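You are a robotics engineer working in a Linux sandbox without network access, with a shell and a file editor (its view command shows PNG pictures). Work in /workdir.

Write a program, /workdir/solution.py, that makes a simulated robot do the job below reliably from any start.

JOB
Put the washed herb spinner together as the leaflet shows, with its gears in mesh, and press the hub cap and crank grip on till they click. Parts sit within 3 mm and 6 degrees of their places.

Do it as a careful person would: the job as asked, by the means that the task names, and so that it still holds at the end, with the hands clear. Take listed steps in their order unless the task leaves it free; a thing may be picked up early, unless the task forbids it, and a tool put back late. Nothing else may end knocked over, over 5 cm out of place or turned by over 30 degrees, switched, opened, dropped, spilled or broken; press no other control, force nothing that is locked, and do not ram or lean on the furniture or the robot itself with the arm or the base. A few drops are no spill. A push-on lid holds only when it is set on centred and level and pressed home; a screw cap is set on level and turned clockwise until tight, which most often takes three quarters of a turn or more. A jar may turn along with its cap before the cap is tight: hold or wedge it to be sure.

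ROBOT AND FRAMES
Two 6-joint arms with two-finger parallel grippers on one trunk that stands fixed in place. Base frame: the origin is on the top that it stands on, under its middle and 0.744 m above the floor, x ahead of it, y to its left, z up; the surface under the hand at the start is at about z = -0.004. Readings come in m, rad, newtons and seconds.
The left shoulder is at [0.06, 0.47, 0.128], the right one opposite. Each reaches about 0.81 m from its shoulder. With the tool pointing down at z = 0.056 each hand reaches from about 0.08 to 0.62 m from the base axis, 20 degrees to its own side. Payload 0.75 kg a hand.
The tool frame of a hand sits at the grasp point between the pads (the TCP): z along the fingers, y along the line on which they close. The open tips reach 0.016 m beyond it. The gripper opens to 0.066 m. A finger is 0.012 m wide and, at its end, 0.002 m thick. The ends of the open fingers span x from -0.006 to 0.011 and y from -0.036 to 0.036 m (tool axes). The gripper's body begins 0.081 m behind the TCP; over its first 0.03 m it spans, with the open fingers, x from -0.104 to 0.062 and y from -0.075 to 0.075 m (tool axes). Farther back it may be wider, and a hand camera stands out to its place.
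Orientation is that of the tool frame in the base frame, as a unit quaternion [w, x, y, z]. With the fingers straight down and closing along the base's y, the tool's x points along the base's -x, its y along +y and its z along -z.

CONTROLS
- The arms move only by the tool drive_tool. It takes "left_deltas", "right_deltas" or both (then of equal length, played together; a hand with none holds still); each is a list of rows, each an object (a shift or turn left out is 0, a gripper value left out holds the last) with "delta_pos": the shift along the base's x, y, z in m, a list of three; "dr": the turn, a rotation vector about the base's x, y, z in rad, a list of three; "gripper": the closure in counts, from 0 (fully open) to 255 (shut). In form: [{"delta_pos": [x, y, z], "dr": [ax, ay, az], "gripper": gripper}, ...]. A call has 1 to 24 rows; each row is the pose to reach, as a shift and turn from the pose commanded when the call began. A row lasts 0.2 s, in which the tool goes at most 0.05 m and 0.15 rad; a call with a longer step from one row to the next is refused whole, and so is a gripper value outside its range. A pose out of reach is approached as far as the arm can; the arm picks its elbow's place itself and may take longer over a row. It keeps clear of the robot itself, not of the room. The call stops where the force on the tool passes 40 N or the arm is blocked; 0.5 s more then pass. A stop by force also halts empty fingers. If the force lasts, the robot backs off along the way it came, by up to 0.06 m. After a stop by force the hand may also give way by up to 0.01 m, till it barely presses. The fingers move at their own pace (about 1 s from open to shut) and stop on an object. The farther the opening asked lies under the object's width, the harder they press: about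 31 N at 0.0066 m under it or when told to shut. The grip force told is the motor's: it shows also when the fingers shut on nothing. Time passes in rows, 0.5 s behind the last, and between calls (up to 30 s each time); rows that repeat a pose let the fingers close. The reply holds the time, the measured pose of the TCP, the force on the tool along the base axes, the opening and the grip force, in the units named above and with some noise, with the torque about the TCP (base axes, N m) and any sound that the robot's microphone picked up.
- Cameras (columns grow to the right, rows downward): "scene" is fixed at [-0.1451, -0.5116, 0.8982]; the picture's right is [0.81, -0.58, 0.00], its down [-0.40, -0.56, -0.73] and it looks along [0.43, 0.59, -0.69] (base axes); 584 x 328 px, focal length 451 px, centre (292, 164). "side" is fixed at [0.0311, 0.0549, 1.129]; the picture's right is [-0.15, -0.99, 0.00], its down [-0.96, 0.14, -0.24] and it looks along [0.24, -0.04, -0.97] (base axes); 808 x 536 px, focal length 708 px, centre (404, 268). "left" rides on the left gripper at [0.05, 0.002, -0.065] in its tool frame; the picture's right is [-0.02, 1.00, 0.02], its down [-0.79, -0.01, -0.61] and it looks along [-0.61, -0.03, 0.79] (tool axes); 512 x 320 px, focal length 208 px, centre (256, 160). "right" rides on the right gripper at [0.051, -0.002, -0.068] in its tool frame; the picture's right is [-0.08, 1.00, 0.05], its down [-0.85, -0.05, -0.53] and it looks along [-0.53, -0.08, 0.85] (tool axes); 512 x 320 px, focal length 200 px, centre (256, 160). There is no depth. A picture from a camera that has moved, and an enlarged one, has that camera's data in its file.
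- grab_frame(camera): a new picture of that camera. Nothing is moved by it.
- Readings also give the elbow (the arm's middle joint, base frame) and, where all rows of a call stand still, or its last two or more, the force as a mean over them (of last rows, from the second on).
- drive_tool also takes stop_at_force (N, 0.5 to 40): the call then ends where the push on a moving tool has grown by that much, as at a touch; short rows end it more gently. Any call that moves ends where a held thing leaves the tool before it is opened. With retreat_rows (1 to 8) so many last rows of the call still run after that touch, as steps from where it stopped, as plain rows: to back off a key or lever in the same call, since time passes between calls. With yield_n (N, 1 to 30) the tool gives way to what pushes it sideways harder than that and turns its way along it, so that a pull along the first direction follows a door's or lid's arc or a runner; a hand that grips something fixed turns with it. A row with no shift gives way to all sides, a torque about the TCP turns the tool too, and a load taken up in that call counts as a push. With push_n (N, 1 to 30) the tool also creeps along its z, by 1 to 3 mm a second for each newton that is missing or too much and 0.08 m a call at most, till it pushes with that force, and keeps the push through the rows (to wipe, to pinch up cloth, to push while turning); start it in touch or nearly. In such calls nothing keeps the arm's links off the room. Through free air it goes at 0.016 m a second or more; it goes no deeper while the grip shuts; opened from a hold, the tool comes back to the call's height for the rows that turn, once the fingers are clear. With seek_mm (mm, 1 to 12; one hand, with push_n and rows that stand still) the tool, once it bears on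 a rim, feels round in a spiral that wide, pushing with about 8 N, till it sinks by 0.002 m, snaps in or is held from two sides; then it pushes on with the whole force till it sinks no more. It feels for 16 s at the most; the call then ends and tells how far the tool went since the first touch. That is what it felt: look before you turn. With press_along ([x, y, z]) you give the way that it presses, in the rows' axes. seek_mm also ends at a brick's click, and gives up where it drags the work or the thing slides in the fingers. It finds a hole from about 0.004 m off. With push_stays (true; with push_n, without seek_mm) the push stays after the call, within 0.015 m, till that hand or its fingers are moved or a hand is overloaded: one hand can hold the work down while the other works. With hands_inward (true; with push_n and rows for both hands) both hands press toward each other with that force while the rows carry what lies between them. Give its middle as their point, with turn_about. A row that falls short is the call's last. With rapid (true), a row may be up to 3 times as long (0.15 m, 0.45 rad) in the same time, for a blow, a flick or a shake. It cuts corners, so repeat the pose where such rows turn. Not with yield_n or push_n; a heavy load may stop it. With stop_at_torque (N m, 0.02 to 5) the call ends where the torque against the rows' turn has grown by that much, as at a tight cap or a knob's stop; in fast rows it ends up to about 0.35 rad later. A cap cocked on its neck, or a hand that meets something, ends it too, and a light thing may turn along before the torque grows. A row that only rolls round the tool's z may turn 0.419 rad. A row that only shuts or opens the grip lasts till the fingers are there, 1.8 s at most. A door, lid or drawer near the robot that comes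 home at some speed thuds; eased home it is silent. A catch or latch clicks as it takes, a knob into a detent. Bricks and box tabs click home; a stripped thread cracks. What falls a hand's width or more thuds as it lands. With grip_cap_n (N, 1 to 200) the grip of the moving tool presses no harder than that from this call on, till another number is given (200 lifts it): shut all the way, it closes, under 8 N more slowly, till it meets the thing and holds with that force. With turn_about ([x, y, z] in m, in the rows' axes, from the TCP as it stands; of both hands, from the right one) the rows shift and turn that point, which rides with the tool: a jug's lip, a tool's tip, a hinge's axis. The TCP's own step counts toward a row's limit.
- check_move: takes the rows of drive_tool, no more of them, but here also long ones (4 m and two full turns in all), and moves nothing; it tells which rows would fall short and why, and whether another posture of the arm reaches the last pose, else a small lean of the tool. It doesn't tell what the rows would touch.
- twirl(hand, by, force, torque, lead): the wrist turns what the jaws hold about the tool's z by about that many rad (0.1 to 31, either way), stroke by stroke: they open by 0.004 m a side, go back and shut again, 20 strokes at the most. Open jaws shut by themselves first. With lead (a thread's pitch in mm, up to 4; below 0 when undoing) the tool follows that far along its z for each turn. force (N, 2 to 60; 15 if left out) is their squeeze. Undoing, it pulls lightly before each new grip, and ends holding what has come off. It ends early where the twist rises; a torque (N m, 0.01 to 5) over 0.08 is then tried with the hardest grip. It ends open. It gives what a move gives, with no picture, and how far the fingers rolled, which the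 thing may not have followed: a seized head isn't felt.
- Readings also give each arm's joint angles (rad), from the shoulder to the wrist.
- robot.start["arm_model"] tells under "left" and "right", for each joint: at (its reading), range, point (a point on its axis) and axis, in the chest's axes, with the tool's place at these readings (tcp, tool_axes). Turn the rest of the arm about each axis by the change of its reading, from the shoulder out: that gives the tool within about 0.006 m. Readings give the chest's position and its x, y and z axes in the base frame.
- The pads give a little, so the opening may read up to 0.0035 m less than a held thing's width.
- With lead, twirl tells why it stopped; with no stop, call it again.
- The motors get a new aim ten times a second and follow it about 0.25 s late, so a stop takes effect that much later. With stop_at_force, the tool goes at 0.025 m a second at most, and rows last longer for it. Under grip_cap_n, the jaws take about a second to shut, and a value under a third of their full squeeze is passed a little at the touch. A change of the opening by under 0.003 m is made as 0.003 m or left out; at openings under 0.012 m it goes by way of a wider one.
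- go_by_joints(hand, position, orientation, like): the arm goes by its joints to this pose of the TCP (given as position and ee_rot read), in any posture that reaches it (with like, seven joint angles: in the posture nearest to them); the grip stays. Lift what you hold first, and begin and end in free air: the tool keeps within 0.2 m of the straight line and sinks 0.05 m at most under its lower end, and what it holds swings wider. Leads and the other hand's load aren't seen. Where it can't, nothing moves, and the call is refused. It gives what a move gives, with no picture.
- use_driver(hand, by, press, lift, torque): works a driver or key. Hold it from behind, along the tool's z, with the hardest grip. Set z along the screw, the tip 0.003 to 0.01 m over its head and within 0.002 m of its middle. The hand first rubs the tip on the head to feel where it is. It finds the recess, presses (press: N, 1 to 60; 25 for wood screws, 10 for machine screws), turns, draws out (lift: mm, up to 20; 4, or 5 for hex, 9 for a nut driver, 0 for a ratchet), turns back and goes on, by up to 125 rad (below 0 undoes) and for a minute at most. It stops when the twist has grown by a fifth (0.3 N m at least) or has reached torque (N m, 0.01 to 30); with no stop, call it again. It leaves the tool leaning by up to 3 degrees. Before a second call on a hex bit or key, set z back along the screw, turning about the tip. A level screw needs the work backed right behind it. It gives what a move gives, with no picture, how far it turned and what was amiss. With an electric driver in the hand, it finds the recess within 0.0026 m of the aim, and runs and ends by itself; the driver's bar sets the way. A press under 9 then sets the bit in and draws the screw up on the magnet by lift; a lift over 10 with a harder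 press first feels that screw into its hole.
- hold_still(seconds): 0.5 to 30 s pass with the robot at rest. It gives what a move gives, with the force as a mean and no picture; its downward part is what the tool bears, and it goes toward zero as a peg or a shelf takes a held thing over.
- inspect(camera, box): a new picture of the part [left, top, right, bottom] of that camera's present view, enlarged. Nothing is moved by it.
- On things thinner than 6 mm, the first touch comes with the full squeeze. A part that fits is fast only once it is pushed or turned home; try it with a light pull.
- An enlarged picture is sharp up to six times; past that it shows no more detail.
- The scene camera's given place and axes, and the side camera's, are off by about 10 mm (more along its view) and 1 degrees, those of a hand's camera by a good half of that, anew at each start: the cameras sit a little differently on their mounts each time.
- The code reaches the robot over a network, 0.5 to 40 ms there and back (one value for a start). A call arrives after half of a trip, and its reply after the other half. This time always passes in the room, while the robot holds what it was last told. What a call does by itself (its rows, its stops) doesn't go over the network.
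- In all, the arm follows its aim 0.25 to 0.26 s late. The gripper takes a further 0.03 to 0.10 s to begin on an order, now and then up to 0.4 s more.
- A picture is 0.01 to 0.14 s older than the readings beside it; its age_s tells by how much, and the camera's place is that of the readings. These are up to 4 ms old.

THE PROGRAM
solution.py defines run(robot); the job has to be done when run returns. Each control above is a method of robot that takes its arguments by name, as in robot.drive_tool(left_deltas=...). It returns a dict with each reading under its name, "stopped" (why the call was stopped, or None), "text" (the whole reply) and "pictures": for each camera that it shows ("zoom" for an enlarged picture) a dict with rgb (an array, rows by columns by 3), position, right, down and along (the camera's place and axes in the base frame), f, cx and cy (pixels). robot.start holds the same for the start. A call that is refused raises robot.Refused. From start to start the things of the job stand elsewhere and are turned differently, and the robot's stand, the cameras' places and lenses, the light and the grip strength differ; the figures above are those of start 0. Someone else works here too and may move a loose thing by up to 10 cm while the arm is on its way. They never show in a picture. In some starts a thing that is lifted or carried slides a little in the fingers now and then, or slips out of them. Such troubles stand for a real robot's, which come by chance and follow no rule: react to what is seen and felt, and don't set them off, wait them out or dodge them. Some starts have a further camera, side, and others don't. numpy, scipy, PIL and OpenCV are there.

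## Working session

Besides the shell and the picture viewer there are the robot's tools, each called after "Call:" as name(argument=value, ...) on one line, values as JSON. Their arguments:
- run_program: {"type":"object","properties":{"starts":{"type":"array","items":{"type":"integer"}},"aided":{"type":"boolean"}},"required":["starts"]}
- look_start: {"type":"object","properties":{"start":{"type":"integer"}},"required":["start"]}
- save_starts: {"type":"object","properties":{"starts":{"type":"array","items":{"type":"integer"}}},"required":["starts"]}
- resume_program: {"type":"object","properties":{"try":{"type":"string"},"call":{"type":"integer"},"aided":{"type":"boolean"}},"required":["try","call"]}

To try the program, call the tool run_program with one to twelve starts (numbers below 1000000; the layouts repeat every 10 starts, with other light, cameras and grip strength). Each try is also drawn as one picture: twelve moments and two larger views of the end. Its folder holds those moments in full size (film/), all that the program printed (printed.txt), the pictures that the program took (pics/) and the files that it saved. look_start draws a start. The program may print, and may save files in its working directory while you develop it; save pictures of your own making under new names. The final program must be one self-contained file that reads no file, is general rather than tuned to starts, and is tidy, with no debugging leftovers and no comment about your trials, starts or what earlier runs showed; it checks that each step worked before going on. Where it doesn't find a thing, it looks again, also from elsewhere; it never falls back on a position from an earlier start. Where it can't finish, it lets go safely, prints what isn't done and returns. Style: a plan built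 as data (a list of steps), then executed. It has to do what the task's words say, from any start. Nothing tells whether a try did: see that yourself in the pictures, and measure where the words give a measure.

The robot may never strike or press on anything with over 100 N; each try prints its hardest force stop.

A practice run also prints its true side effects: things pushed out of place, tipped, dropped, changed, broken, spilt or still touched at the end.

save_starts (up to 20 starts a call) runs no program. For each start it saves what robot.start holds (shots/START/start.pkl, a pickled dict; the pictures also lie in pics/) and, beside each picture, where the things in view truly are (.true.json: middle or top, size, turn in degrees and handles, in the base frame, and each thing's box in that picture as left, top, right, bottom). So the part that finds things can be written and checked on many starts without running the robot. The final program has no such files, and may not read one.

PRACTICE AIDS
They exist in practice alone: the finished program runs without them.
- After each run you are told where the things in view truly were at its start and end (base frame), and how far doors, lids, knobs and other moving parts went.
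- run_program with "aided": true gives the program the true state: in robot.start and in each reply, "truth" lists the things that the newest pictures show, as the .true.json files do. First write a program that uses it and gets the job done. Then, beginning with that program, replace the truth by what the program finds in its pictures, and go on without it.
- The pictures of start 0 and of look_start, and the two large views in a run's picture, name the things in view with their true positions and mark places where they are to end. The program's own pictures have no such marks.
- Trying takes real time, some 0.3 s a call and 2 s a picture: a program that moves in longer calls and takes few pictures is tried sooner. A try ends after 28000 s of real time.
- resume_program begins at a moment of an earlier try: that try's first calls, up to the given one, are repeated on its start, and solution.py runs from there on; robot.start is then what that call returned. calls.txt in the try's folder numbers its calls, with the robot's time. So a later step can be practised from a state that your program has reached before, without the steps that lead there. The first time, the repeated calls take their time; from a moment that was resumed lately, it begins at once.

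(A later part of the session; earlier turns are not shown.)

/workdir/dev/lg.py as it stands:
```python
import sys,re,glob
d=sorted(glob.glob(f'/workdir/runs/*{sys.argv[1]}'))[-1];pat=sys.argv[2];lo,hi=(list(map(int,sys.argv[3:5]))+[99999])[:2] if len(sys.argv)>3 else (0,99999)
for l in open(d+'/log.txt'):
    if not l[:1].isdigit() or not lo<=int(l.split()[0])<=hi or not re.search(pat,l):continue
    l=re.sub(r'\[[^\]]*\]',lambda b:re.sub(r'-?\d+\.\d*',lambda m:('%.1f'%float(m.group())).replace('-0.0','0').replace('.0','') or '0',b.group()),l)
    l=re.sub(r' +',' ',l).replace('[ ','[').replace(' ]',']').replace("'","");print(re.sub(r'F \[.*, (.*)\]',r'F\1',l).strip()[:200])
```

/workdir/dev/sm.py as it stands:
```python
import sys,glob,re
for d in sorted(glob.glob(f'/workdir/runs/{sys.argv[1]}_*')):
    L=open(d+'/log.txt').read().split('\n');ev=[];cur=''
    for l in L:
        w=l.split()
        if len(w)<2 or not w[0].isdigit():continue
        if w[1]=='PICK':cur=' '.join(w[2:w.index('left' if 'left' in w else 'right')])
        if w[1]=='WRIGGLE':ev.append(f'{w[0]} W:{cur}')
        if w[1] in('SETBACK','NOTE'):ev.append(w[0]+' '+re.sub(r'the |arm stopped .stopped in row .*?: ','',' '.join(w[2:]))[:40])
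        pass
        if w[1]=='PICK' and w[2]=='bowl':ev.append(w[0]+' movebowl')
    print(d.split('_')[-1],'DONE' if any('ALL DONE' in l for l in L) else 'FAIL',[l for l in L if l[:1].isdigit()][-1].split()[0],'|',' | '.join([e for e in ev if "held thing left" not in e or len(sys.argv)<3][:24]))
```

```bash
cd /workdir && python dev/hexplay.py 037 | cut -c1-400 | head -20; python dev/sm.py 037 | cut -c1-250; for s in 111 99 103 112; do python dev/lg.py 037_start$s 'FOLLOWED|SETBACK' | cut -c1-150 | head -8; done; cat dev/hexplay.py
```

```text
103 pini -1|idle -1|idle 0|idle 0|cran 0 (w-118.0 p-80 l-149)|hub 2 (w-118.0 p-81 l-149)|cran 1 (w-118.0 p-81 l-149)|end 3 (w-125.0 p-49 l-149)
111 pini 1|idle -2|idle -3|idle -3|cran -3 (w-142.0 p-104 l-28)|hub -3 (w-142.0 p-104 l-28)|cran -9 (w-139.0 p-104 l-28)|end 3 (w-149.0 p-88 l-28)
112 pini 1|idle 3|idle 3|idle 3|cran 3 (w135.0 p145 l-108)|hub 3 (w135.0 p145 l-108)|cran 3 (w135.0 p145 l-108)|end 4 (w129.0 p172 l-108)
99 pini 0|idle 0|idle 0|idle 0|cran -1 (w14.0 p-120 l-56)|hub -1 (w14.0 p-120 l-56)|cran -1 (w12.0 p-120 l-56)|end 1 (w9.0 p-83 l-51)
start103 DONE 966 | 791 W:hub cap
start111 DONE 1083 | 469 idler 1 is not where it should be | 985 W:crank grip
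start112 DONE 1023 | 22 views of bowl do not agree | 642 seat of crank wheel can't be made out
start99 DONE 985 | 839 W:crank grip | 918 crank grip does not follow hub cap
469 SETBACK the idler 1 is not where it should be
1068 FOLLOWED 9.05
918 FOLLOWED -1.97
918 SETBACK the crank grip does not follow the hub cap
970 FOLLOWED 4.26
951 FOLLOWED 8.01
22 SETBACK the views of the bowl do not agree
642 SETBACK the seat of the crank wheel cant be made out
1008 FOLLOWED 5.17
exec(open('/workdir/dev/load.py').read())
for d in sorted(sum((glob.glob(f'/workdir/runs/{a}_*') for a in sys.argv[1:]),[])):
    r=Run(os.path.basename(d));L=[l.split() for l in open(d+'/log.txt')]
    marks=[(int(w[0]),w[2][:4]) for w in L if len(w)>2 and w[1]=='CHECK' and w[2] not in('basket','drive','lid')]+[(99999,'end')]
    out=[]
    for n,name in marks:
        cur={}
        for t in r.truth:
            if t['n']>n:break
            for x in t['truth']:cur[x['name']]=x
        if 'pinion gear' not in cur: continue
        g=lambda k:cur[k]['yaw']
        out.append('%s %.0f'%(name,wrap(g('pinion gear')-g('drive plate'),60))+(' (w%.1f p%.0f l%.0f)'%(g('crank wheel'),g('drive plate'),g('spinner lid')) if name in('cran','hub','end') else ''))
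    print(os.path.basename(d)[9:],'|'.join(out))
```

```bash
cd /workdir && cat src/40_arm.py
```

```text
# ---------------------------------------------------------------- the arms

class Setback(Exception):
    """A step did not work out and has to be begun again."""


class Stop(Setback):
    """The robot has stopped a move."""


MISHAPS = Setback, ValueError, np.linalg.LinAlgError


class Chain:
    """The kinematics of one arm."""
    JOINTS = [0, 1, 3, 4, 5, 6]
    LEAST_ELBOW, MOST_STRETCH, MOST_BEND = 0.4, 0.592, 2.08
    STIFFNESS = np.array([43.0, 265.0, 227.0, 78.0, 37.0, 10.0])
    SOFTNESS = np.array([[0, 0, 0], [54, 54, 18], [0, 43, 56], [0, 0, 0], [0, 0, 31], [0, 0, 0]]) * 1e-3
    DRAG, DRAG_BY_LOAD = np.array([4.3, 0.6, 1.0, 1.8, 1.6, 4.0]) * 1e-3, np.array([0, 0.48, 0.55, 0, 0, 0])

    def __init__(self, start, side):
        model, chest = start["arm_model"][side], np.array(start["chest position"])
        self.rest, self.limits, points, axes = (np.array(model[key], float)[self.JOINTS]
                                                for key in ("at", "range", "point", "axis"))
        self.points, self.axes = points + chest, unit(axes)
        self.spins = np.array([np.cross(np.eye(3), axis) for axis in self.axes])
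        self.rest_tool = pose(Rotation.from_matrix(np.array(model["tool_axes"]).T).as_matrix(), model["tcp"] + chest)
        self.shoulder, elbow, wrist = self.points[[1, 2, 4]]
        self.span = norm(elbow - self.shoulder) + norm(wrist - elbow)
        self.hand = norm(self.rest_tool[:3, 3] - wrist)
        self.limits[2, 0] = self.LEAST_ELBOW

    def links(self, joints):
        turns = (joints - self.rest)[:, None, None]
        turns = np.eye(3) + np.sin(turns) * self.spins + (1 - np.cos(turns)) * self.spins @ self.spins
        frames = [np.eye(4)]
        for turn, point in zip(turns, self.points):
            frames.append(frames[-1] @ pose(turn, point - turn @ point))
        return np.array(frames[1:])

    def forward(self, joints):
        return self.links(joints)[-1] @ self.rest_tool

    def skeleton(self, joints):
        """The joints' axes, a point on each, and the TCP."""
        frames = self.links(joints)
        axes = np.einsum("kij,kj->ki", frames[:, :3, :3], self.axes)
        points = np.einsum("kij,kj->ki", frames[:, :3, :3], self.points) + frames[:, :3, 3]
        return axes, points, (frames[-1] @ self.rest_tool)[:3, 3]

    def jacobian(self, joints):
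        axes, points, tcp = self.skeleton(joints)
        return np.c_[np.cross(axes, tcp - points), axes].T

    def droop(self, joints):
        """How far each joint's aim has to lead it to bear the arm's own weight."""
        axes, points, tcp = self.skeleton(joints)
        limbs = np.diff([points[1], points[2], points[4], tcp], axis=0)
        return (self.SOFTNESS * np.cross(axes[:, None], limbs)[..., 2]).sum(1)

    def drag(self, joints):
        """How far each joint's aim has to lead it to overcome a middling friction, which grows with the load."""
        return self.DRAG + self.DRAG_BY_LOAD * np.abs(self.droop(joints))

    def inverse(self, goal, joints):
        for _ in range(25):
            error = difference(goal, self.forward(joints))
            if np.abs(error).max() < 1e-6:
                break
            slope = self.jacobian(joints)
            step = np.linalg.solve(slope.T @ slope + 1e-5 * np.eye(6), slope.T @ error)
            joints = np.clip(joints + step * min(1, 0.5 / np.abs(step).max()), *self.limits.T)
        return joints

    def posture(self, tool):
        """How far the wrist is from the shoulder at this pose, how far it is bent, and how far it is twisted."""
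        wrist = tool[:3, 3] - self.hand * tool[:3, 2] - self.shoulder
        stretch = norm(wrist)
        slope = np.arcsin(wrist[2] / stretch) - np.arccos(min(stretch / self.span, 1))
        forearm = polar(np.cos(slope), bearing(wrist), np.sin(slope))
        return stretch, np.arccos(forearm @ tool[:3, 2]), wrap(heading_of(tool) - bearing(wrist))

    def within_reach(self, tool):
        """The pose, righted from an inward lean and drawn in toward the shoulder as far as it takes to reach it."""
        inward = -polar(1, bearing(tool[:3, 3] - self.shoulder))
        for _ in range(250):
            stretch, bend, _ = self.posture(tool)
            if stretch < self.MOST_STRETCH and bend < self.MOST_BEND:
                break
            if tool[:3, 2] @ inward > 0.15:
                tool = pose(rot(np.cross(UP, inward) * 0.5 * DEG) @ tool[:3, :3], tool[:3, 3])
            else:
                tool = shifted(tool, inward * MM)
        return tool


class Arm:
    """One arm with its gripper and camera. Its moves take up the joints' friction in advance."""
    NUDGE = np.array([0, 0, 0, 0, 0, 0.04])
    FINE = [1, 3, 4, 5]
    EMPTY, FULL_OPENING = 0.7 * MM, 66.1 * MM

    def __init__(self, robot, side):
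        self.robot, self.side, self.chain = robot, side, Chain(robot.start, side)
        self.offsets, self.friction = np.zeros(6), np.ones(6)
        self.last_way, self.last_lag, self.reversals = np.zeros(6), np.zeros(6), np.zeros(6)
        self.load, self.clicks, self.calibrated = None, 0, False
        self._take(robot.start)
        self._reset_aim()
        self.picture = Picture(robot.start["pictures"][side])
        self.mount = inv(self.tool) @ self.picture.camera

    def _take(self, reply):
        self.reply = reply
        self.reading = np.array(reply[self.side + "_joint angles"], float)[Chain.JOINTS]
        self.opening = reply[self.side + "_grip_width"]
        if self.load is not None:
            self.load.pose = self.tool @ self.load.hand
        self.clicks += re.search(r"heard.*(snap|click)", reply.get("text") or "") is not None

    def _reset_aim(self):
        self.wanted, self.aim = self.reading, self.reading + self.chain.droop(self.reading)
        self.strain, self.lead = np.zeros(6), np.zeros(6)

    def _rebase(self):
        """Takes the place where the arm has come to rest as the one that its present aim stands for."""
        self.wanted = self.reading
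        self.lead = self.aim - self.reading - self.strain - self.chain.droop(self.reading)

    @property
    def joints(self):
        return self.reading + self.offsets

    @property
    def tool(self):
        return self.chain.forward(self.joints)

    @property
    def goal(self):
        """Where the tool would be if nothing held it back."""
        return self.chain.forward(self.wanted + self.offsets)

    @property
    def held_up(self):
        """How far something keeps the tool above its goal."""
        return self.tool[2, 3] - self.goal[2, 3]

    def heading(self, point):
        return bearing(point[:2] - self.chain.shoulder[:2])

    def _call(self, control, **arguments):
        try:
            return control(**arguments)
        except self.robot.Refused as refusal:
            raise Setback(f"the robot refused a call ({refusal})") from refusal

    def _drive(self, rows, **options):
        self._take(self._call(self.robot.drive_tool, **{self.side + "_deltas": rows}, **options))
        note_reply(self)  #dbg

    def _send(self, aims):
        """Sends joint aims as rows of tool poses, split where a step is too long for one row."""
        rows = [self.aim]
        for aim in aims:
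            step = difference(self.chain.forward(aim), self.chain.forward(rows[-1]))
            count = int(max(norm(step[:3]) / 0.044, norm(step[3:]) / 0.135)) + 1
            rows += list(np.linspace(rows[-1], aim, count + 1)[1:])
        for first in range(1, len(rows), 24):
            batch, origin = rows[first:first + 24], self.chain.forward(self.aim)
            changes = [difference(self.chain.forward(aim), origin).tolist() for aim in batch]
            self.aim = batch[-1]
            self._drive([{"delta_pos": change[:3], "dr": change[3:]} for change in changes])
            if self.reply["stopped"] or "short" in self.reply["text"] or np.abs(self.aim - self.reading).max() > 0.25:
                self._reset_aim()
                raise Stop(f"the {self.side} arm stopped ({self.reply['stopped'] or 'out of reach'})")

    def _follow(self, path, touching):
        """Takes the joints along a path, each aim leading by the friction in its direction of travel."""
        aims, anchor = [self.aim], path[0]
        travel = np.ptp(path, axis=0)
        for joints in path[1:]:
            moving = np.abs(joints - anchor) > np.minimum(0.5e-3, travel / 20)
            way = np.sign(np.where(moving, joints - anchor, self.strain)) * (travel > 0.4e-3)
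            self.strain = way * self.friction * self.chain.drag(joints)
            anchor, self.wanted = np.where(moving, joints, anchor), joints - self.offsets
            aims.append(self.wanted + self.chain.droop(self.wanted) + self.lead + self.strain)
        before, last = self.reading, aims[-1]
        # The motors ignore a tiny step, unless it comes together with a roll of the wrist.
        if not touching and norm(difference(self.chain.forward(last), self.chain.forward(self.aim))[:3]) < 2 * MM:
            aims[-1:] = last + self.NUDGE, last
        self._send(aims[1:] + [last])
        if touching:
            self.last_way = np.zeros(6)
        else:
            self._learn_friction(self.reading - before)

    def _learn_friction(self, moved):
        """A joint that has turned back shows its friction in how far its lag has changed."""
        lag = self.aim - self.reading - self.chain.droop(self.reading)
        way = np.sign(self.strain) * (moved * np.sign(self.strain) > 1.5e-3)
        if np.abs(moved[1:3]).max() > 0.2:
            self.last_way = np.zeros(6)
        turned = way * self.last_way < 0
        self.reversals += turned
        surprise = np.clip((way * (lag - self.last_lag) / 2 - 0.3e-3) / self.chain.drag(self.joints) - self.friction,
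                           -0.5, 0.5)
        self.friction = np.clip(self.friction + turned * surprise / np.minimum(self.reversals + 1.5, 8), 0.1, 2)
        self.last_way, self.last_lag = np.where(way, way, self.last_way), np.where(way, lag, self.last_lag)

    def move(self, *goals, speed=0.16, touching=False):
        """Moves the tool through poses in straight lines. In touch it goes on from its goal, not from its place."""
        if not touching:
            self._rebase()
        path, origin = [self.wanted + self.offsets], self.goal
        for goal in goals:
            change = difference(goal, origin)
            length = max(norm(change[:3]), 0.3 * norm(change[3:])) / (0.2 * speed)
            paces = np.ones(1) if length < 0.4 else np.r_[0.35, np.ones(int(length + 0.3)), 0.35]
            for share in np.cumsum(paces) / paces.sum():
                path.append(self.chain.inverse(self.chain.within_reach(nudged(origin, change * share)), path[-1]))
            origin = goal
        self._follow(path, touching)
        note("   move", self.side, change * U, "miss", difference(self.tool, goal) * U, "W", self.friction)  #dbg

    def travel(self, goal, height):
        """Goes to a pose by way of this height, turning the way round that keeps the wrist from winding up."""
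        here = self.tool
        up, over = (shifted(end, UP * max(0.0, height - end[2, 3])) for end in (here, goal))
        turn = self.chain.posture(over)[2] - self.chain.posture(up)[2]
        turn += wrap(self.heading(over[:3, 3]) - self.heading(up[:3, 3]))
        halfway = [pose(rot_z(turn / 2) @ up[:3, :3], (up[:3, 3] + over[:3, 3]) / 2)] * bool(abs(turn) > 2.2)
        self.move(*[up] * bool(height > here[2, 3]), *halfway, *[over] * bool(height > goal[2, 3]), goal)

    def trim(self, point, shift, spin=0.0, touching=False):
        """Shifts a point of the tool finely. The waist and the elbow, whose steps are coarse, stay still."""
        if not touching:
            self._rebase()
        joints, step = self.wanted + self.offsets, np.zeros(6)
        slope = self.chain.jacobian(joints)[:, self.FINE]
        at_point = slope[:3] + np.cross(slope[3:].T, point - self.tool[:3, 3]).T
        step[self.FINE] = np.linalg.solve(np.vstack([at_point, slope[5]]), np.r_[shift, spin])
        rows = int(max(norm(shift) / (4 * MM), abs(spin) / (4 * DEG))) + 1
        self._follow(np.linspace(joints, joints + step, rows + 1), touching)
        note("   trim", np.array(shift) / MM, spin / DEG, "miss", difference(self.tool, self.goal)[:3] / MM)  #dbg

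    def bear_down(self, newtons):
        """Adds a straight downward push, by leading each soft joint with its share of the load."""
        joints = self.wanted + self.offsets
        step = -newtons * self.chain.jacobian(self.joints)[2] / Chain.STIFFNESS
        self._follow(np.linspace(joints, joints + step, int(abs(newtons) / 4) + 2), touching=True)
        note("   bear", newtons, "miss", difference(self.tool, self.goal)[:3] / MM, "F", self.reply[self.side + "_wrist_force"])  #dbg

    def bend_elbow(self):
        """Brings an elbow that is straight, or bent backward, round to its working side. The hand stays about in place."""
        for _ in range(3):
            if self.reading[2] > Chain.LEAST_ELBOW:
                return
            joints = self.reading + (0.8 - self.reading[2]) * np.array([0, -0.6, 1, 0, -0.4, 0])
            tool = self.chain.forward(joints)
            self._take(self._call(self.robot.go_by_joints, hand=self.side, position=tool[:3, 3].tolist(),
                                  orientation=np.roll(Rotation.from_matrix(tool[:3, :3]).as_quat(), 1).tolist(),
                                  like=np.insert(joints, 2, 0).tolist()))
            note("ELBOW", self.reading)  #dbg
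            self.aim = joints
            with suppress(Stop):
                self._send([self.reading + self.chain.droop(self.reading)])
            self._reset_aim()

    def relax(self):
        """Takes the push off whatever the hand bears on."""
        with suppress(Stop):
            self.move(self.tool, speed=0.04, touching=True)

    def unload(self):
        self.load.hand, self.load = None, None

    def grip(self, opening):
        counts = int(np.clip(round(255 * (1 - opening / self.FULL_OPENING)), 0, 255))
        self._drive([{"gripper": counts}] * 2)

    def view_from(self, tool, scale):
        """The camera's view from this pose of the hand, in which the fingers hide what they cover."""
        view = View(self.picture, tool @ self.mount, scale)
        view.screen(Fingers(self.opening), tool, MM)
        return view

    def look(self, scale):
        self.picture = Picture(self._call(self.robot.grab_frame, camera=self.side)["pictures"][self.side])
        view = self.view_from(self.tool, scale)
        view.source = lambda box: self._call(self.robot.inspect, camera=self.side, box=box)["pictures"]["zoom"]
        return view

    def calibrate(self):
        """Finds where the camera really sits, from the dark outline of the open fingers."""
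        if self.calibrated:
            return
        view, fingers, tool = self.look(1.0), Fingers(self.opening), self.tool
        view.screens = []
        picture, points = view.pictures[0], view.local(apply(tool, fingers.points * MM))
        cores = np.array([fingers.place((2, 2, 4), side) for side in np.sign(fingers.points[:, 1])])
        pixels = picture.project(points)
        ahead = picture.project(view.local(apply(tool, (fingers.points + fingers.tangents) * MM)))
        inward = unit(ahead - pixels)[:, ::-1] * (2.5, -2.5)
        inward *= np.sign(((picture.project(view.local(apply(tool, cores * MM))) - pixels) * inward).sum(1))[:, None]
        steps = np.arange(-15, 16) * MM
        shifts = np.stack(np.meshgrid(steps, steps, 1.5 * steps[::2]), -1).reshape(-1, 3)
        pixels, light = picture.project(points + shifts[:, None]), np.log(picture.rgb.max(-1) + 12)
        contrast = np.tanh(2 * (picture.sample(pixels - inward, light) - picture.sample(pixels + inward, light)))
        guess = shifted(tool, view.camera[:3, :3] @ shifts[contrast.mean(1).argmax()])
        fit = view.fit(fingers, guess, 3 * MM, 0.4 * DEG, 0.4 * DEG, reach=1.5 * MM)
        if fit.score > 0.6:
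            self.mount, self.calibrated = inv(fit.pose) @ view.camera, True
        note("FINGERS", self.side, fit.score)  #dbg
```

```bash
cd /workdir && cat src/50_scene.py; sed -n 165,230p src/70_job.py
```

```text
# ---------------------------------------------------------------- what lies where

@dataclass(eq=False)
class Part:
    name: str
    kind: Kind
    pose: np.ndarray = None  # of the middle of its foot, or None while it isn't found
    hand: np.ndarray = None  # its pose in the tool frame, while it is held
    seated: bool = False
    failed: list = field(default_factory=list)  # the grasps with which it could not be taken

    @property
    def place(self):
        return self.pose[:3, 3]

    @property
    def axis(self):
        return self.pose[:3, 2]

    @property
    def yaw(self):
        return bearing(self.pose[:3, 0])

    @property
    def toppled(self):
        return bool(self.kind.rests) and not upright(self.pose)

    @property
    def hold(self):
        return self.kind.rescue if self.toppled else self.kind.hold


class Scene:
    """The poses of the parts, their common size, and the height of the table."""
    LOOKOUTS = ((0.35, 0.29), (0.35, 0.42), (0.35, 0.55), (0.35, 0.16), (0.32, 0.07), (0.24, 0.08),
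                (0.42, 0.19), (0.25, 0.27), (0.44, 0.35), (0.28, 0.48), (0.44, 0.50), (0.36, 0.64))
    CALIBRATION_POSTS = (0.0, 0.0, 0.24), (-0.01, 0.06, 0.165), (-0.01, -0.06, 0.165), (0.01, 0.0, 0.125)
    LEAST_SCORE, SURE_SCORE, LEAST_MARK = 0.3, 0.45, 0.27

    def __init__(self, kinds):
        self.parts = {name: Part(name, kind) for name, kind in kinds.items()}
        self.scale, self.table = 1.0, 0.0
        self.back, self.right, self.left = 0.0, 0.0, 0.0

    @property
    def unit(self):
        """The length of a nominal millimetre."""
        return self.scale * MM

    def others(self, part=None):
        return [other for other in self.parts.values() if other is not part and other.pose is not None]

    @property
    def stack(self):
        """The seated parts, from the bottom up."""
        return [part for part in self.others() if part.seated]

    @property
    def stack_top(self):
        return self.columns(self.stack)[:, 2].max()

    def columns(self, parts):
        """Upright cylinders that cover these parts: x, y, top and radius of each."""
        columns = [np.zeros((0, 4))]
        for part in parts:
            discs = np.array(part.kind.shape.discs) * self.unit
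            tops = apply(part.pose, discs[:, :3]) + UP * discs[:, 3:] * norm(part.pose[:2, 2])
            columns.append(np.c_[tops, discs[:, 3]])
        return np.vstack(columns)

    def stake_out(self):
        """Takes the ground on which the parts lie as the job's own. What lies beyond is somebody else's."""
        x, y, _, radius = self.columns(self.others()).T
        self.back, self.right, self.left = (x + radius).max(), (y - radius).min() + 0.02, (y + radius).max()

    def laid(self, kind, axes, spot):
        """The pose of a part that is turned this way and lies with its middle over a spot."""
        axis = axes[:, 2]
        return pose(axes, spot + (UP * kind.sole(axis) - axis * (1, 1, 0) * kind.height / 2) * self.unit)

    def match(self, view, kind, guess, doubt, tilt, depth=4 * MM, turned=False):
        """The best fit of a kind of part within doubt of a guess."""
        shape, starts = kind.shape, [guess]
        view.zoom(view.outline(shape, guess)[0], doubt + 3 * MM)
        if doubt > 8 * MM:
            starts.append(view.search(shape, guess, doubt, 2.5 * depth, ROUND))
        starts.append(view.search(shape, starts[-1], 5 * MM, depth, ROUND))
        reach, spin = (5 if kind.large else 2) * MM, (0.01 if upright(guess) else 8) * DEG
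        fits = [view.fit(shape, start, (4 * MM, 4 * MM, depth), tilt, spin, ROUND, reach) for start in starts]
        best = max(fits, key=lambda fit: fit.score * np.sqrt(fit.count))
        if kind.mark and upright(guess) and best.score > self.LEAST_SCORE / 2:
            if turned or view.shows(shape, best.pose, kind.mark):
                start = view.spin(shape, best.pose, kind.mark, loyalty=0.12 * (kind.large and not turned))
                marked = view.fit(shape, start, (MM, MM, min(depth, MM)), tilt, 2 * DEG, reach=1.1 * MM)
                best.marked, best.scores = marked.scores.get(kind.mark.tag, 0) > self.LEAST_MARK, marked.scores
                if best.marked or turned:
                    best.pose = marked.pose
        return best

    def identify(self, view, kind, spot, doubt, tilt, depth):
        """The best fit of a kind of part on a spot: upright or, on the job's own ground, as it may lie after a fall."""
        best = self.match(view, kind, pose(None, spot), doubt, tilt, depth, turned=True)
        if spot[0] < self.back and self.right < spot[1] < self.left - 0.02 and best.score < 0.66:
            for rest in kind.rests:
                for heading in range(0, 360 if rest < 180 else 1, 30):
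                    guess = self.laid(kind, rot_z(heading * DEG) @ rot((0, rest * DEG, 0)), spot)
                    guess = view.search(kind.shape, guess, 8 * MM, depth, ROUND)
                    fit = view.fit(kind.shape, guess, 3 * MM, 2 * DEG, 10 * DEG, ROUND, 3 * MM)
                    best = fit if fit.score > max(best.score, 0.5) and fit.count > 60 else best
        return best

    def screen(self, view, part):
        """Lets the parts around this one hide what they cover in a view."""
        view.screens = view.screens[:1]
        for other in self.others(part):
            if norm(other.place - part.place) < 0.2:
                view.screen(other.kind.shape, other.pose)

    def put(self, part, new):
        """Gives a part a new pose. The seated parts move as one."""
        change = new @ inv(part.pose)
        for other in self.others():
            if other is part or other.seated and part.seated:
                other.pose = change @ other.pose

    def measure(self, view, part, doubt, tilt=2 * DEG, **options):
        """The fit of a part in this view, near where it was. A seated part is known to keep its height and tilt."""
        self.screen(view, part)
        fit = self.match(view, part.kind, part.pose, doubt, tilt, **options)
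        note_fit(view, part, fit)  #dbg
        if fit.score < self.SURE_SCORE:
            wider = self.match(view, part.kind, part.pose, doubt + 15 * MM, tilt if part.seated else 4 * tilt, **options)
            note_fit(view, part, wider)  #dbg
            fit = wider if wider.score > fit.score + 0.08 and wider.count > 0.7 * fit.count else fit
        return fit

    def locate(self, view, part, doubt, **options):
        """Takes a part's pose from this view. A loose part that isn't there counts as lost."""
        fit = self.measure(view, part, doubt, **options)
        if fit.score < self.LEAST_SCORE:
            if not part.seated and part.hand is None:
                part.pose = None
            raise Setback(f"the {part.name} is not where it should be")
        self.put(part, fit.pose)
        return fit

    def locate_held(self, view, arm, **options):
        self.locate(view, arm.load, 2 * MM, **options)
        arm.load.hand = inv(arm.tool) @ arm.load.pose

    def follow(self, view, part, doubt):
        """Keeps track of a seated part, by as much of it as shows."""
        self.screen(view, part)
        shape = part.kind.shape
        points = view.outline(shape, part.pose, ROUND)[0]
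        if len(points) < 20:
            return Fit(part.pose)
        if len(points) > 55 and norm(points[:, :2].std(0)) > 28 * MM:
            fit = self.measure(view, part, doubt, tilt=0.1 * DEG, depth=0.8 * MM)
        else:
            view.zoom(points, max(doubt, 7 * MM))
            for spread, reach in ((0.3 * MM, 2.5 * MM), (2 * MM, 7 * MM)):
                fit = view.fit(shape, part.pose, (spread, spread, spread / 2), 0.02 * DEG, reach=reach)
                if fit.score > self.SURE_SCORE:
                    break
            if fit.score < self.SURE_SCORE and len(points) > 70 and doubt > 7 * MM:
                start = view.search(shape, part.pose, doubt, MM)
                fit = max(fit, view.fit(shape, start, MM, 0.02 * DEG), key=lambda each: each.score)
            note_fit(view, part, fit)  #dbg
        fit.sure = fit.score > 0.4 and fit.count > 0.6 * len(points)
        if fit.sure:
            self.put(part, fit.pose)
        return fit

    def _overlaps(self, kind, place, other_kind, other_place):
        return norm((place - other_place)[:2]) < (kind.radius + other_kind.radius - 10) * self.unit

    def _sort_out(self, sightings, parts):
        """Gives each part the best sighting of its kind that overlaps no better one."""
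        chosen = {}
        for kind, fit in sorted(sightings, key=lambda sighting: (not sighting[0].large, -sighting[1].score)):
            free = [part for part in parts if part.kind is kind and part not in chosen]
            if free and not any(self._overlaps(kind, fit.pose[:3, 3], part.kind, taken.pose[:3, 3])
                                for part, taken in chosen.items()):
                chosen[free[0]] = fit
        return chosen

    def survey(self, arm, parts, floor, tilt=1.5 * DEG, depth=1.5 * MM):
        """Seeks parts that stand at this height, from one lookout after another. Gives the poses of those found."""
        known = [other for other in self.others() if not any(
            part.pose is not None and other.hand is None and self._overlaps(part.kind, part.place, other.kind, other.place)
            for part in parts)]
        axes = facing(0) if arm.load is None else rot_z(-heading_of(arm.tool)) @ arm.tool[:3, :3]
        sightings, chosen, sure = [], {}, []
        for lookout in self.LOOKOUTS:
            if len(sure) == len(parts):
                break
            arm.travel(pose(rot_z(-np.pi / 2) @ axes, (*lookout, 0.25)), 0.2)
            arm.calibrate()
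            view = arm.look(self.scale)
            for other in known:
                view.screen(other.kind.shape, other.pose)
            for kind in sorted({part.kind for part in parts}, key=lambda kind: -kind.radius):
                for spot in view.spots(kind, floor):
                    taken = sure + [(part.kind, part.place) for part in known if part.hand is None]
                    if (norm((spot - view.camera[:3, 3])[:2]) > (0.3 if lookout[1] > 0.1 else 0.45)
                            or any(self._overlaps(kind, spot, *other) for other in taken)):
                        continue
                    view.pictures = view.pictures[:1]
                    fit = self.identify(view, kind, spot, 10 * MM, tilt, depth)
                    note_spot(view, kind, 0.0, fit)  #dbg
                    if fit.score > self.LEAST_SCORE + 0.1 * (not kind.large):
                        sightings.append((kind, fit))
                        chosen = self._sort_out(sightings, parts)
                        sure = [(part.kind, each.pose[:3, 3]) for part, each in chosen.items()
                                if each.score > self.SURE_SCORE + 0.1 * (not part.kind.large)]
        return {part: levelled(fit.pose) if upright(fit.pose) else fit.pose for part, fit in chosen.items()}

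    def calibrate(self, arm, part, known):
        """Finds an arm's joint offsets from views of a large part; unless that is known, also its place and size."""
        place, sights = part.place.copy(), []
        for post in self.CALIBRATION_POSTS:
            position = place + rot_z(arm.heading(place)) @ post
            arm.travel(pose(facing(arm.heading(position)), position), 0.16)
            arm.calibrate()
            view = arm.look(self.scale)
            self.locate(view, part, 35 * MM, tilt=4 * DEG)
            sights.append((arm.reading, inv(view.camera) @ part.pose))
        slope = arm.chain.jacobian(arm.reading)[:3]

        def misfits(x):
            seen = np.array([arm.chain.forward(reading + x[:6] * DEG) @ arm.mount @ pose(local[:3, :3], local[:3, 3] * x[6])
                             for reading, local in sights])
            return np.c_[(seen[:, :3, 3] - x[7:]) / (0.55 * MM), seen[:, :2, 2] / (0.2 * DEG)].ravel()

        def residuals(x):
            return np.r_[misfits(x), x[:6] / (1, 0.5, 0.7, 3, 3, 3), slope @ x[:6] * DEG / (2 * MM),
                         known * (x[6] - 1) / 0.002, known * (x[7:] - place) / (1.5 * MM)]

        x = least_squares(residuals, np.r_[np.zeros(6), 1, place], x_scale="jac").x
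        note("CALIB", arm.side, x[:6], self.scale * x[6] * 100, x[7:] / MM, np.abs(misfits(x)).max())  #dbg
        if np.abs(misfits(x)).max() > (10 if known else 6):
            raise Setback(f"the views of the {part.name} do not agree")
        arm.offsets, part.pose = x[:6] * DEG, pose(rot_z(part.yaw), x[7:])
        if not known:
            self.scale, self.table = self.scale * x[6], x[9]


            for lookout in self.lookouts(self.tool(height), turns=False)[:1]:
                self.arm.move(lookout, speed=0.08)
                self.look()
        self.arm.move(self.tool(height), self.tool((self.step.gates[0][0] + 13) * MM), speed=0.08)
        self.look()

    def align(self, height, tolerance):
        """Centres, levels and turns the part this high over its seat."""
        for count in range(16):
            miss = self.seat(height) - self.part.place
            patience = 1 + count / 8
            aside, upward = norm(self.offset[:2]), abs(miss[2])
            if aside > 7 * MM and self.offset[2] < (self.step.gates[0][0] - 8) * MM:
                raise Setback(f"the {self.part.name} has missed its way in")
            crooked = abs(self.turn) > (0.7 if self.part.kind.large else 1.5) * DEG * patience
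            if aside > 3.5 * MM or upward > 5 * MM or norm(self.tilt) > 1.7 * DEG * patience:
                self.arm.move(self.tool(height + min(1.5 * MM + norm(miss) / 10, 6 * MM)), speed=0.05)
            elif aside > tolerance * patience or upward > 2 * MM or crooked:
                gain = 0.7 if aside < 1.5 * MM else 1.0
                self.arm.trim(self.part.place, miss * (gain, gain, upward > 1.2 * MM), self.turn)
            else:
                return
            self.look()
        raise Setback(f"the {self.part.name} does not come in line with its seat")

    def sink(self, height):
        """Lowers the part to this height, or until it bears on something."""
        for count in range(16):
            left = self.offset[2] - height
            if left < 0.6 * MM or self.arm.held_up > 4 * MM and count:
                break
            shift = -self.base.pose[:3, 2] * np.clip(left, 2.5 * MM, (7 if count == 0 or height < 5 * MM else 14) * MM)
            if count == 0:
                self.arm.trim(self.part.place, shift)
            else:
                level = np.clip(self.tilt, -DEG, DEG) * (self.arm.held_up < 2 * MM)
                change = nudged(self.part.pose, np.r_[shift, level]) @ inv(self.part.pose)
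                self.arm.move(change @ self.arm.goal, speed=0.025, touching=True)
            self.look()
            if height > 0 and self.reached(height):
                break

    def wriggle(self):
        """Circles and twists the part a little, under the light push with which it came to a halt."""
        goal, pivot = self.arm.goal, pose(None, self.part.place)
        twist = (3 if self.part.kind.large else 9) * DEG
        path = [pivot @ pose(rot_z(twist * np.sin(angle / 2)), polar(2.2 * MM, angle)) @ inv(pivot) @ goal
                for angle in np.arange(12) * np.pi / 3]
        note("WRIGGLE")  #dbg
        self.arm.move(*path, goal, speed=0.1, touching=True)
        self.look()

    def lower(self):
        """Threads the part through each gate in turn, down to its seat or until it jams."""
        stops = [(height + 2.5) * self.scene.unit for height, _ in self.step.gates] + [self.step.drop * MM]
        for (_, tolerance), start, stop in zip(self.step.gates, stops, stops[1:]):
            self.align(start, tolerance * MM)
            self.sink(stop)
            if not self.reached(stop):
                snap(self.part.place, 0.05)  #dbg
                self.wriggle()
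                self.sink(stop)
            if not self.reached(stop):
                return

    def run(self):
```

```bash
cd /workdir && cat src/10_head.py src/25_parts.py; python dev/lg.py 037_start99 'PICK|TURNED|YAWS|FOLLOWED' 880 975 | cut -c1-200 | head -50
```

```text
"""Puts the herb spinner together: basket, drive plate, lid, pinion, idlers, crank wheel, hub cap, crank grip.

Each part is found by its colour and then measured by fitting its known outline to the hand camera's
pictures. The held part and its seat are measured in the same view, so the arm's own errors cancel.
"""
import re
from contextlib import suppress
from dataclasses import dataclass, field
from itertools import product

import cv2
import numpy as np
from scipy.optimize import least_squares
from scipy.spatial.transform import Rotation

MM = 1e-3
DEG = np.pi / 180
UP = np.array([0.0, 0.0, 1.0])
WORK_AREA = (0.06, 0.66), (-0.36, 0.68)
norm, inv = np.linalg.norm, np.linalg.inv


# ---------------------------------------------------------------- geometry

def rot(vector):
    return Rotation.from_rotvec(np.array(vector, float)).as_matrix()


def rot_z(angle):
    return rot(UP * angle)


def rotvec(matrix):
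    return Rotation.from_matrix(matrix).as_rotvec()


def pose(rotation=None, position=None):
    result = np.eye(4)
    if rotation is not None:
        result[:3, :3] = rotation
    if position is not None:
        result[:3, 3] = position
    return result


def apply(frame, points):
    return np.asarray(points) @ frame[:3, :3].T + frame[:3, 3]


def shifted(frame, shift):
    return pose(frame[:3, :3], frame[:3, 3] + shift)


def nudged(frame, change):
    """The frame, shifted by change[:3] and turned about its own origin by change[3:]."""
    return pose(rot(change[3:6]) @ frame[:3, :3], frame[:3, 3] + change[:3])


def difference(goal, frame):
    return np.r_[goal[:3, 3] - frame[:3, 3], rotvec(goal[:3, :3] @ frame[:3, :3].T)]


def unit(vector):
    return vector / (norm(vector, axis=-1, keepdims=True) + 1e-12)


def swing(a, b):
    """The least turn that takes direction a to direction b, as a rotation vector."""
    axis = np.cross(a, b)
    return unit(axis) * np.arctan2(norm(axis), np.dot(a, b))


def levelled(frame, axis=UP):
    """The frame, turned about its own origin by as little as it takes to point its z along this axis."""
    return pose(rot(swing(frame[:3, 2], axis)) @ frame[:3, :3], frame[:3, 3])


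def upright(frame):
    return frame[2, 2] > 0.9


def wrap(angle, period=2 * np.pi):
    return (angle + period / 2) % period - period / 2


def bearing(vector):
    return np.arctan2(vector[1], vector[0])


def heading_of(tool):
    """The way that a hand faces: level, across its closing line, from its camera toward its fingers."""
    return bearing(tool[:3, 1]) - np.pi / 2


def facing(heading, lean=0.0):
    """The tool's axes with the fingers down, its camera looking along heading, and the tips leaning that way."""
    return rot_z(heading) @ rot((0, -lean, 0)) @ np.diag([-1.0, 1.0, -1.0])


def polar(radius, angle, height=0.0):
    return np.stack(np.broadcast_arrays(radius * np.cos(angle), radius * np.sin(angle), height), -1)


class Fingers(Shape):
    """The outline of both fingers as the hand's camera sees it, in mm in the tool frame."""
    EDGES = (((6.5, 0, 15), (-2, 0, 15), 10), ((-1.99, -0.23, 16), (-16.86, 3.93, -24), 24),
             ((7.3, 0.78, 16), (10.84, 8.85, -2), 16))
    KNUCKLE = 21, 38, -33  # the outer corner of a finger's thick base

    def __init__(self, opening):
        super().__init__()
        self.half = opening / MM / 2
        for side in (-1, 1):
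            for a, b, count in self.EDGES:
                self.line("finger", self.place(a, side), self.place(b, side), count)

    def place(self, point, side):
        return np.add(point, (0, self.half, 0)) * (1, side, 1)

    def hides(self, points, eye):
        rays = points - eye
        _, y, z = (eye + rays * (self.KNUCKLE[0] - eye[0]) / np.minimum(rays[:, :1], -1e-6)).T
        hidden = (points[:, 0] < self.KNUCKLE[0]) & (z < self.KNUCKLE[2]) & (np.abs(y) > self.half + 3)
        hidden &= np.abs(y) < self.half + self.KNUCKLE[1]
        for side in (-1, 1):
            inside = (side * points[:, 1] > self.half) | (points[:, 0] < 3)
            for a, b, _ in self.EDGES:
                normal = unit(np.cross(self.place(a, side) - eye, self.place(b, side) - eye))
                inside &= (points - eye) @ normal * np.sign((self.place((2, 2, 4), side) - eye) @ normal) > 0.01
            hidden |= inside
        return hidden


def add_hexagon(shape, radius, top, foot=None):
    corners = (np.arange(7) + 0.5) * 60 * DEG
    for a, b in zip(corners, corners[1:]):
        shape.line("hex", polar(radius, a, top), polar(radius, b, top), 6)
        if foot is not None:
            shape.line("hex", polar(radius, a, top), polar(radius, a, foot), 10)
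    return shape


def add_teeth(shape, count, root):
    tip = root + 3.85
    shape.discs.append((0, 0, 9, tip))
    for angle in np.arange(count) * 2 * np.pi / count:
        turn = rot_z(angle)
        shape.line("teeth", turn @ (root, 0, 9), turn @ (tip, 0, 9), 3)
        for side in (-1, 1):
            shape.line("teeth", turn @ (tip, 0.4 * side, 1.2), turn @ (tip, 0.4 * side, 7.5), 2)
            shape.line("teeth", turn @ (root, 1.7 * side, 1.2), turn @ (tip, 0.4 * side, 1.2), 2)
    return shape


def lid_shape():
    shape = Shape().lathe("body", [(78.75, 0), (78.75, 12), (52.3, 12), (52.3, 24), (50.4, 24), (49, 22.4),
                                   (49, 12), (7.5, 12), (7.5, 9)], range(8))
    for angle in np.arange(3) * 120 * DEG:
        shape.lathe("pins", [(3, 12), (3, 26), (2, 27), (0, 27)], (0, 1), (0,), polar(PIN_CIRCLE, angle))
    return shape


@dataclass(frozen=True)
class Hold:
    """Where the fingertips take a part: how far off its axis, how high, how thick it is there, how wide they open."""
    radius: float
    height: float
    width: float
    opening: float
    gap: float = 9  # by how much they open to let go of it on its seat


@dataclass(frozen=True)
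class Mark:
    """The edges that show how a part is turned."""
    tag: str
    period: float  # the angle after which they repeat
    step: float = 2.0  # the angle between two turns that are tried,
    slack: float = 0.15  # and how far off an edge may lie in such a try
    least: int = 16  # how many of their points have to be in view


@dataclass(frozen=True, eq=False)
class Kind:
    """What is known of a part beforehand, in mm and degrees at the nominal size."""
    shape: Shape
    tone: tuple  # weights of log red, green and blue that set it off from the table
    rims: tuple  # (radius, height) of the circles that make its silhouette
    hold: Hold
    mark: Mark = None
    lean: float = 0.0  # how far the hand may lean while fitting it
    rests: tuple = ()  # the tilts at which it may come to lie after a fall,
    rescue: Hold = None  # and where it is taken then

    @property
    def radius(self):
        return self.rims[0][0]

    @property
    def height(self):
        return max(disc[2] for disc in self.shape.discs)

    @property
    def large(self):
        return self.radius > 30

    def sole(self, axis):
        """How far the part reaches below the middle of its foot, when its axis points this way."""
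        return max(radius * norm(axis[:2]) - height * axis[2] for _, _, height, radius in self.shape.discs)


PIN_CIRCLE, CRANK_ARM = 27.0, 36.0
PINION_TEETH, IDLER_TEETH, RING_TEETH = 12, 15, 42
ROUND = ("body", "shaft", "foot")
STEEL, GREEN, WHITE = (-2.4, 1.6, 0.8), (-1.3, 1.6, -0.3), (-0.5, 0.5, 1.2)
RED, YELLOW, BLACK = (1.2, -1.5, 0), (-0.3, 1.6, -1.2), (-0.5, -0.3, 0)

BOWL = Kind(
    Shape().lathe("body", [(64.6, 2), (74.77, 82), (71.66, 82), (62, 4), (0, 4)], (1, 2), (0,))
           .lathe("body", [(26, 4), (26, 9), (5, 9), (5, 14.5), (1.5, 18), (0, 18)], (1, 2, 3, 4), (2, 3)),
    STEEL, ((74.8, 82),), Hold(72.5, 69, 3, 26))
BASKET = Kind(
    Shape().lathe("body", [(54.8, 0), (63.75, 62), (60.7, 62), (51.9, 4), (5.5, 4), (5.5, 0)], range(5), (0,)),
    GREEN, ((63.8, 62), (54.8, 0)), Hold(61.6, 53, 3, 26, 5), lean=15)
PLATE = Kind(
    add_hexagon(Shape().lathe("body", [(59, 0), (60, 6), (63.8, 6), (63.8, 9), (7, 9)], (2, 3))
                       .lathe("shaft", [(7, 9), (7, 21.4), (4.9, 21.4), (4.9, 37.7), (4, 39.1), (4, 54), (3, 55.2),
                                        (0, 55.2)], (0, 1, 4, 5, 6), (0, 4)), 5.8, 37.7, 21.4),
    WHITE, ((63.8, 8),), Hold(0, 41, 8, 30), Mark("hex", 60), lean=15)
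LID = Kind(lid_shape(), WHITE, ((78.8, 12), (78.8, 0)), Hold(50.65, 15.8, 3.3, 22),
           Mark("pins", 120, 2, 0.5, 45), lean=40)
PINION = Kind(
    add_teeth(add_hexagon(Shape().lathe("body", [(9.78, 0), (9.78, 9), (9.78, 18), (6.3, 18), (6.3, 0)], (2,), (1,))
                                 .foot(9.78), 6.1, 18), PINION_TEETH, 9.78),
    RED, ((12.5, 3), (9.8, 18)), Hold(0, 11, 19.6, 32), Mark("hex", 60),
    rests=(119, 180), rescue=Hold(0, 4.5, 26.5, 42))
IDLER = Kind(
    add_teeth(Shape().lathe("body", [(12.8, 0), (12.8, 9), (7, 9), (7, 18), (3.27, 18), (3.27, 16), (0, 16)],
                            (1, 2, 3, 4), (2,)).foot(4.2, 12.8), IDLER_TEETH, 12.8),
    YELLOW, ((15.5, 7),), Hold(0, 10.5, 14, 26), Mark("teeth", 24, 1.5),
    rests=(90, 138, 180), rescue=Hold(0, 4.5, 32.5, 46))
WHEEL = Kind(
    Shape().lathe("body", [(48.3, 1.7), (48.3, 23), (47.35, 24.1), (4.45, 24.1), (4.45, 20)], range(4), (0,))
           .lathe("pins", [(6.5, 24.1), (6.5, 27), (5, 27), (5, 43), (4, 44), (0, 44)], range(5), (2,), (CRANK_ARM, 0)),
    GREEN, ((48.3, 24), (48.3, 2)), Hold(CRANK_ARM, 30, 10, 28), Mark("pins", 360, 3, 0.5, 45), lean=30)
CAP = Kind(Shape().lathe("body", [(11, 0), (11, 12), (9, 14), (0, 14)], range(3), (0,)).foot(5.6),
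           WHITE, ((11, 13), (11, 0)), Hold(0, 3.5, 22, 38), rests=(90, 180), rescue=Hold(0, 5.5, 22, 38))
GRIP = Kind(Shape().lathe("body", [(10.45, 0), (10.45, 25), (7.5, 28), (0, 28)], range(3), (0,)).foot(6.5),
            BLACK, ((10.5, 26), (10.5, 0)), Hold(0, 12, 21, 38), rests=(90, 180), rescue=Hold(0, 12, 21, 38))


898 TURNED 65
898 YAWS hex -15.0 bowl-98/0 basket-81/0 plate-75/0 lid-53/0 pinion-30/0 idler53/0 idler-88/0 idler-139/0 wheel12/0 cap170/0 grip-57/0
900 TURNED -48
900 YAWS hex 10.0 bowl-98/0 basket-112/0 plate-122/0 lid-53/0 pinion-52/0 idler64/0 idler-85/0 idler-132/0 wheel13/0 cap122/0 grip-57/0
902 TURNED 31
902 YAWS hex -8.0 bowl-98/0 basket-109/0 plate-91/0 lid-53/0 pinion-39/0 idler59/0 idler-85/0 idler-134/0 wheel13/0 cap153/0 grip-57/0
904 TURNED -26
904 YAWS hex 9.0 bowl-98/0 basket-126/0 plate-117/0 lid-53/0 pinion-48/0 idler61/0 idler-85/0 idler-134/0 wheel13/0 cap127/0 grip-57/0
906 TURNED 21
906 YAWS hex -2.0 bowl-98/0 basket-126/0 plate-96/0 lid-53/0 pinion-38/0 idler59/0 idler-85/0 idler-134/0 wheel13/0 cap148/0 grip-57/0
908 TURNED -16
908 YAWS hex 5.0 bowl-98/0 basket-126/0 plate-112/0 lid-53/0 pinion-47/0 idler60/0 idler-85/0 idler-133/0 wheel13/0 cap132/0 grip-57/0
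910 TURNED 6
910 YAWS hex 4.0 bowl-98/0 basket-126/0 plate-106/0 lid-53/0 pinion-42/0 idler60/0 idler-85/0 idler-133/0 wheel13/0 cap138/0 grip-57/0
918 FOLLOWED -1.97
918 YAWS hex 3.0 bowl-98/0 basket-126/0 plate-106/0 lid-53/0 pinion-43/0 idler60/0 idler-85/0 idler-133/0 wheel13/0 cap138/0 grip-57/0
934 PICK hub cap left 0.0 0.0 1 1.38 [379.5 201.1 101.2]
950 TURNED 65
950 YAWS hex -16.0 bowl-96/0 basket-73/0 plate-51/0 lid-50/0 pinion-7/1 idler40/0 idler-102/0 idler-151/0 wheel10/0 cap-157/1 grip-60/0
952 TURNED -48
952 YAWS hex 10.0 bowl-96/0 basket-85/0 plate-99/0 lid-51/0 pinion-29/0 idler49/0 idler-100/0 idler-145/0 wheel9/0 cap155/0 grip-61/0
954 TURNED 31
954 YAWS hex -9.0 bowl-96/0 basket-83/0 plate-68/0 lid-51/0 pinion-17/0 idler45/0 idler-100/0 idler-146/0 wheel9/0 cap-174/1 grip-61/0
956 TURNED -26
956 YAWS hex 8.0 bowl-96/0 basket-87/0 plate-94/0 lid-51/0 pinion-26/0 idler48/0 idler-100/0 idler-146/0 wheel9/0 cap160/0 grip-61/0
958 TURNED 21
958 YAWS hex -4.0 bowl-96/0 basket-85/0 plate-73/1 lid-51/0 pinion-17/1 idler46/0 idler-100/0 idler-146/0 wheel9/0 cap-179/1 grip-61/0
960 TURNED -16
960 YAWS hex 3.0 bowl-96/0 basket-88/0 plate-89/0 lid-51/0 pinion-26/0 idler47/0 idler-100/0 idler-146/0 wheel9/0 cap165/0 grip-61/0
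962 TURNED 6
962 YAWS hex 3.0 bowl-96/0 basket-84/0 plate-83/0 lid-51/0 pinion-20/0 idler47/0 idler-100/0 idler-146/0 wheel9/0 cap171/0 grip-61/0
970 FOLLOWED 4.26
970 YAWS hex 1.0 bowl-96/0 basket-84/0 plate-83/0 lid-51/0 pinion-22/0 idler47/0 idler-100/0 idler-146/0 wheel9/0 cap171/0 grip-61/0
```

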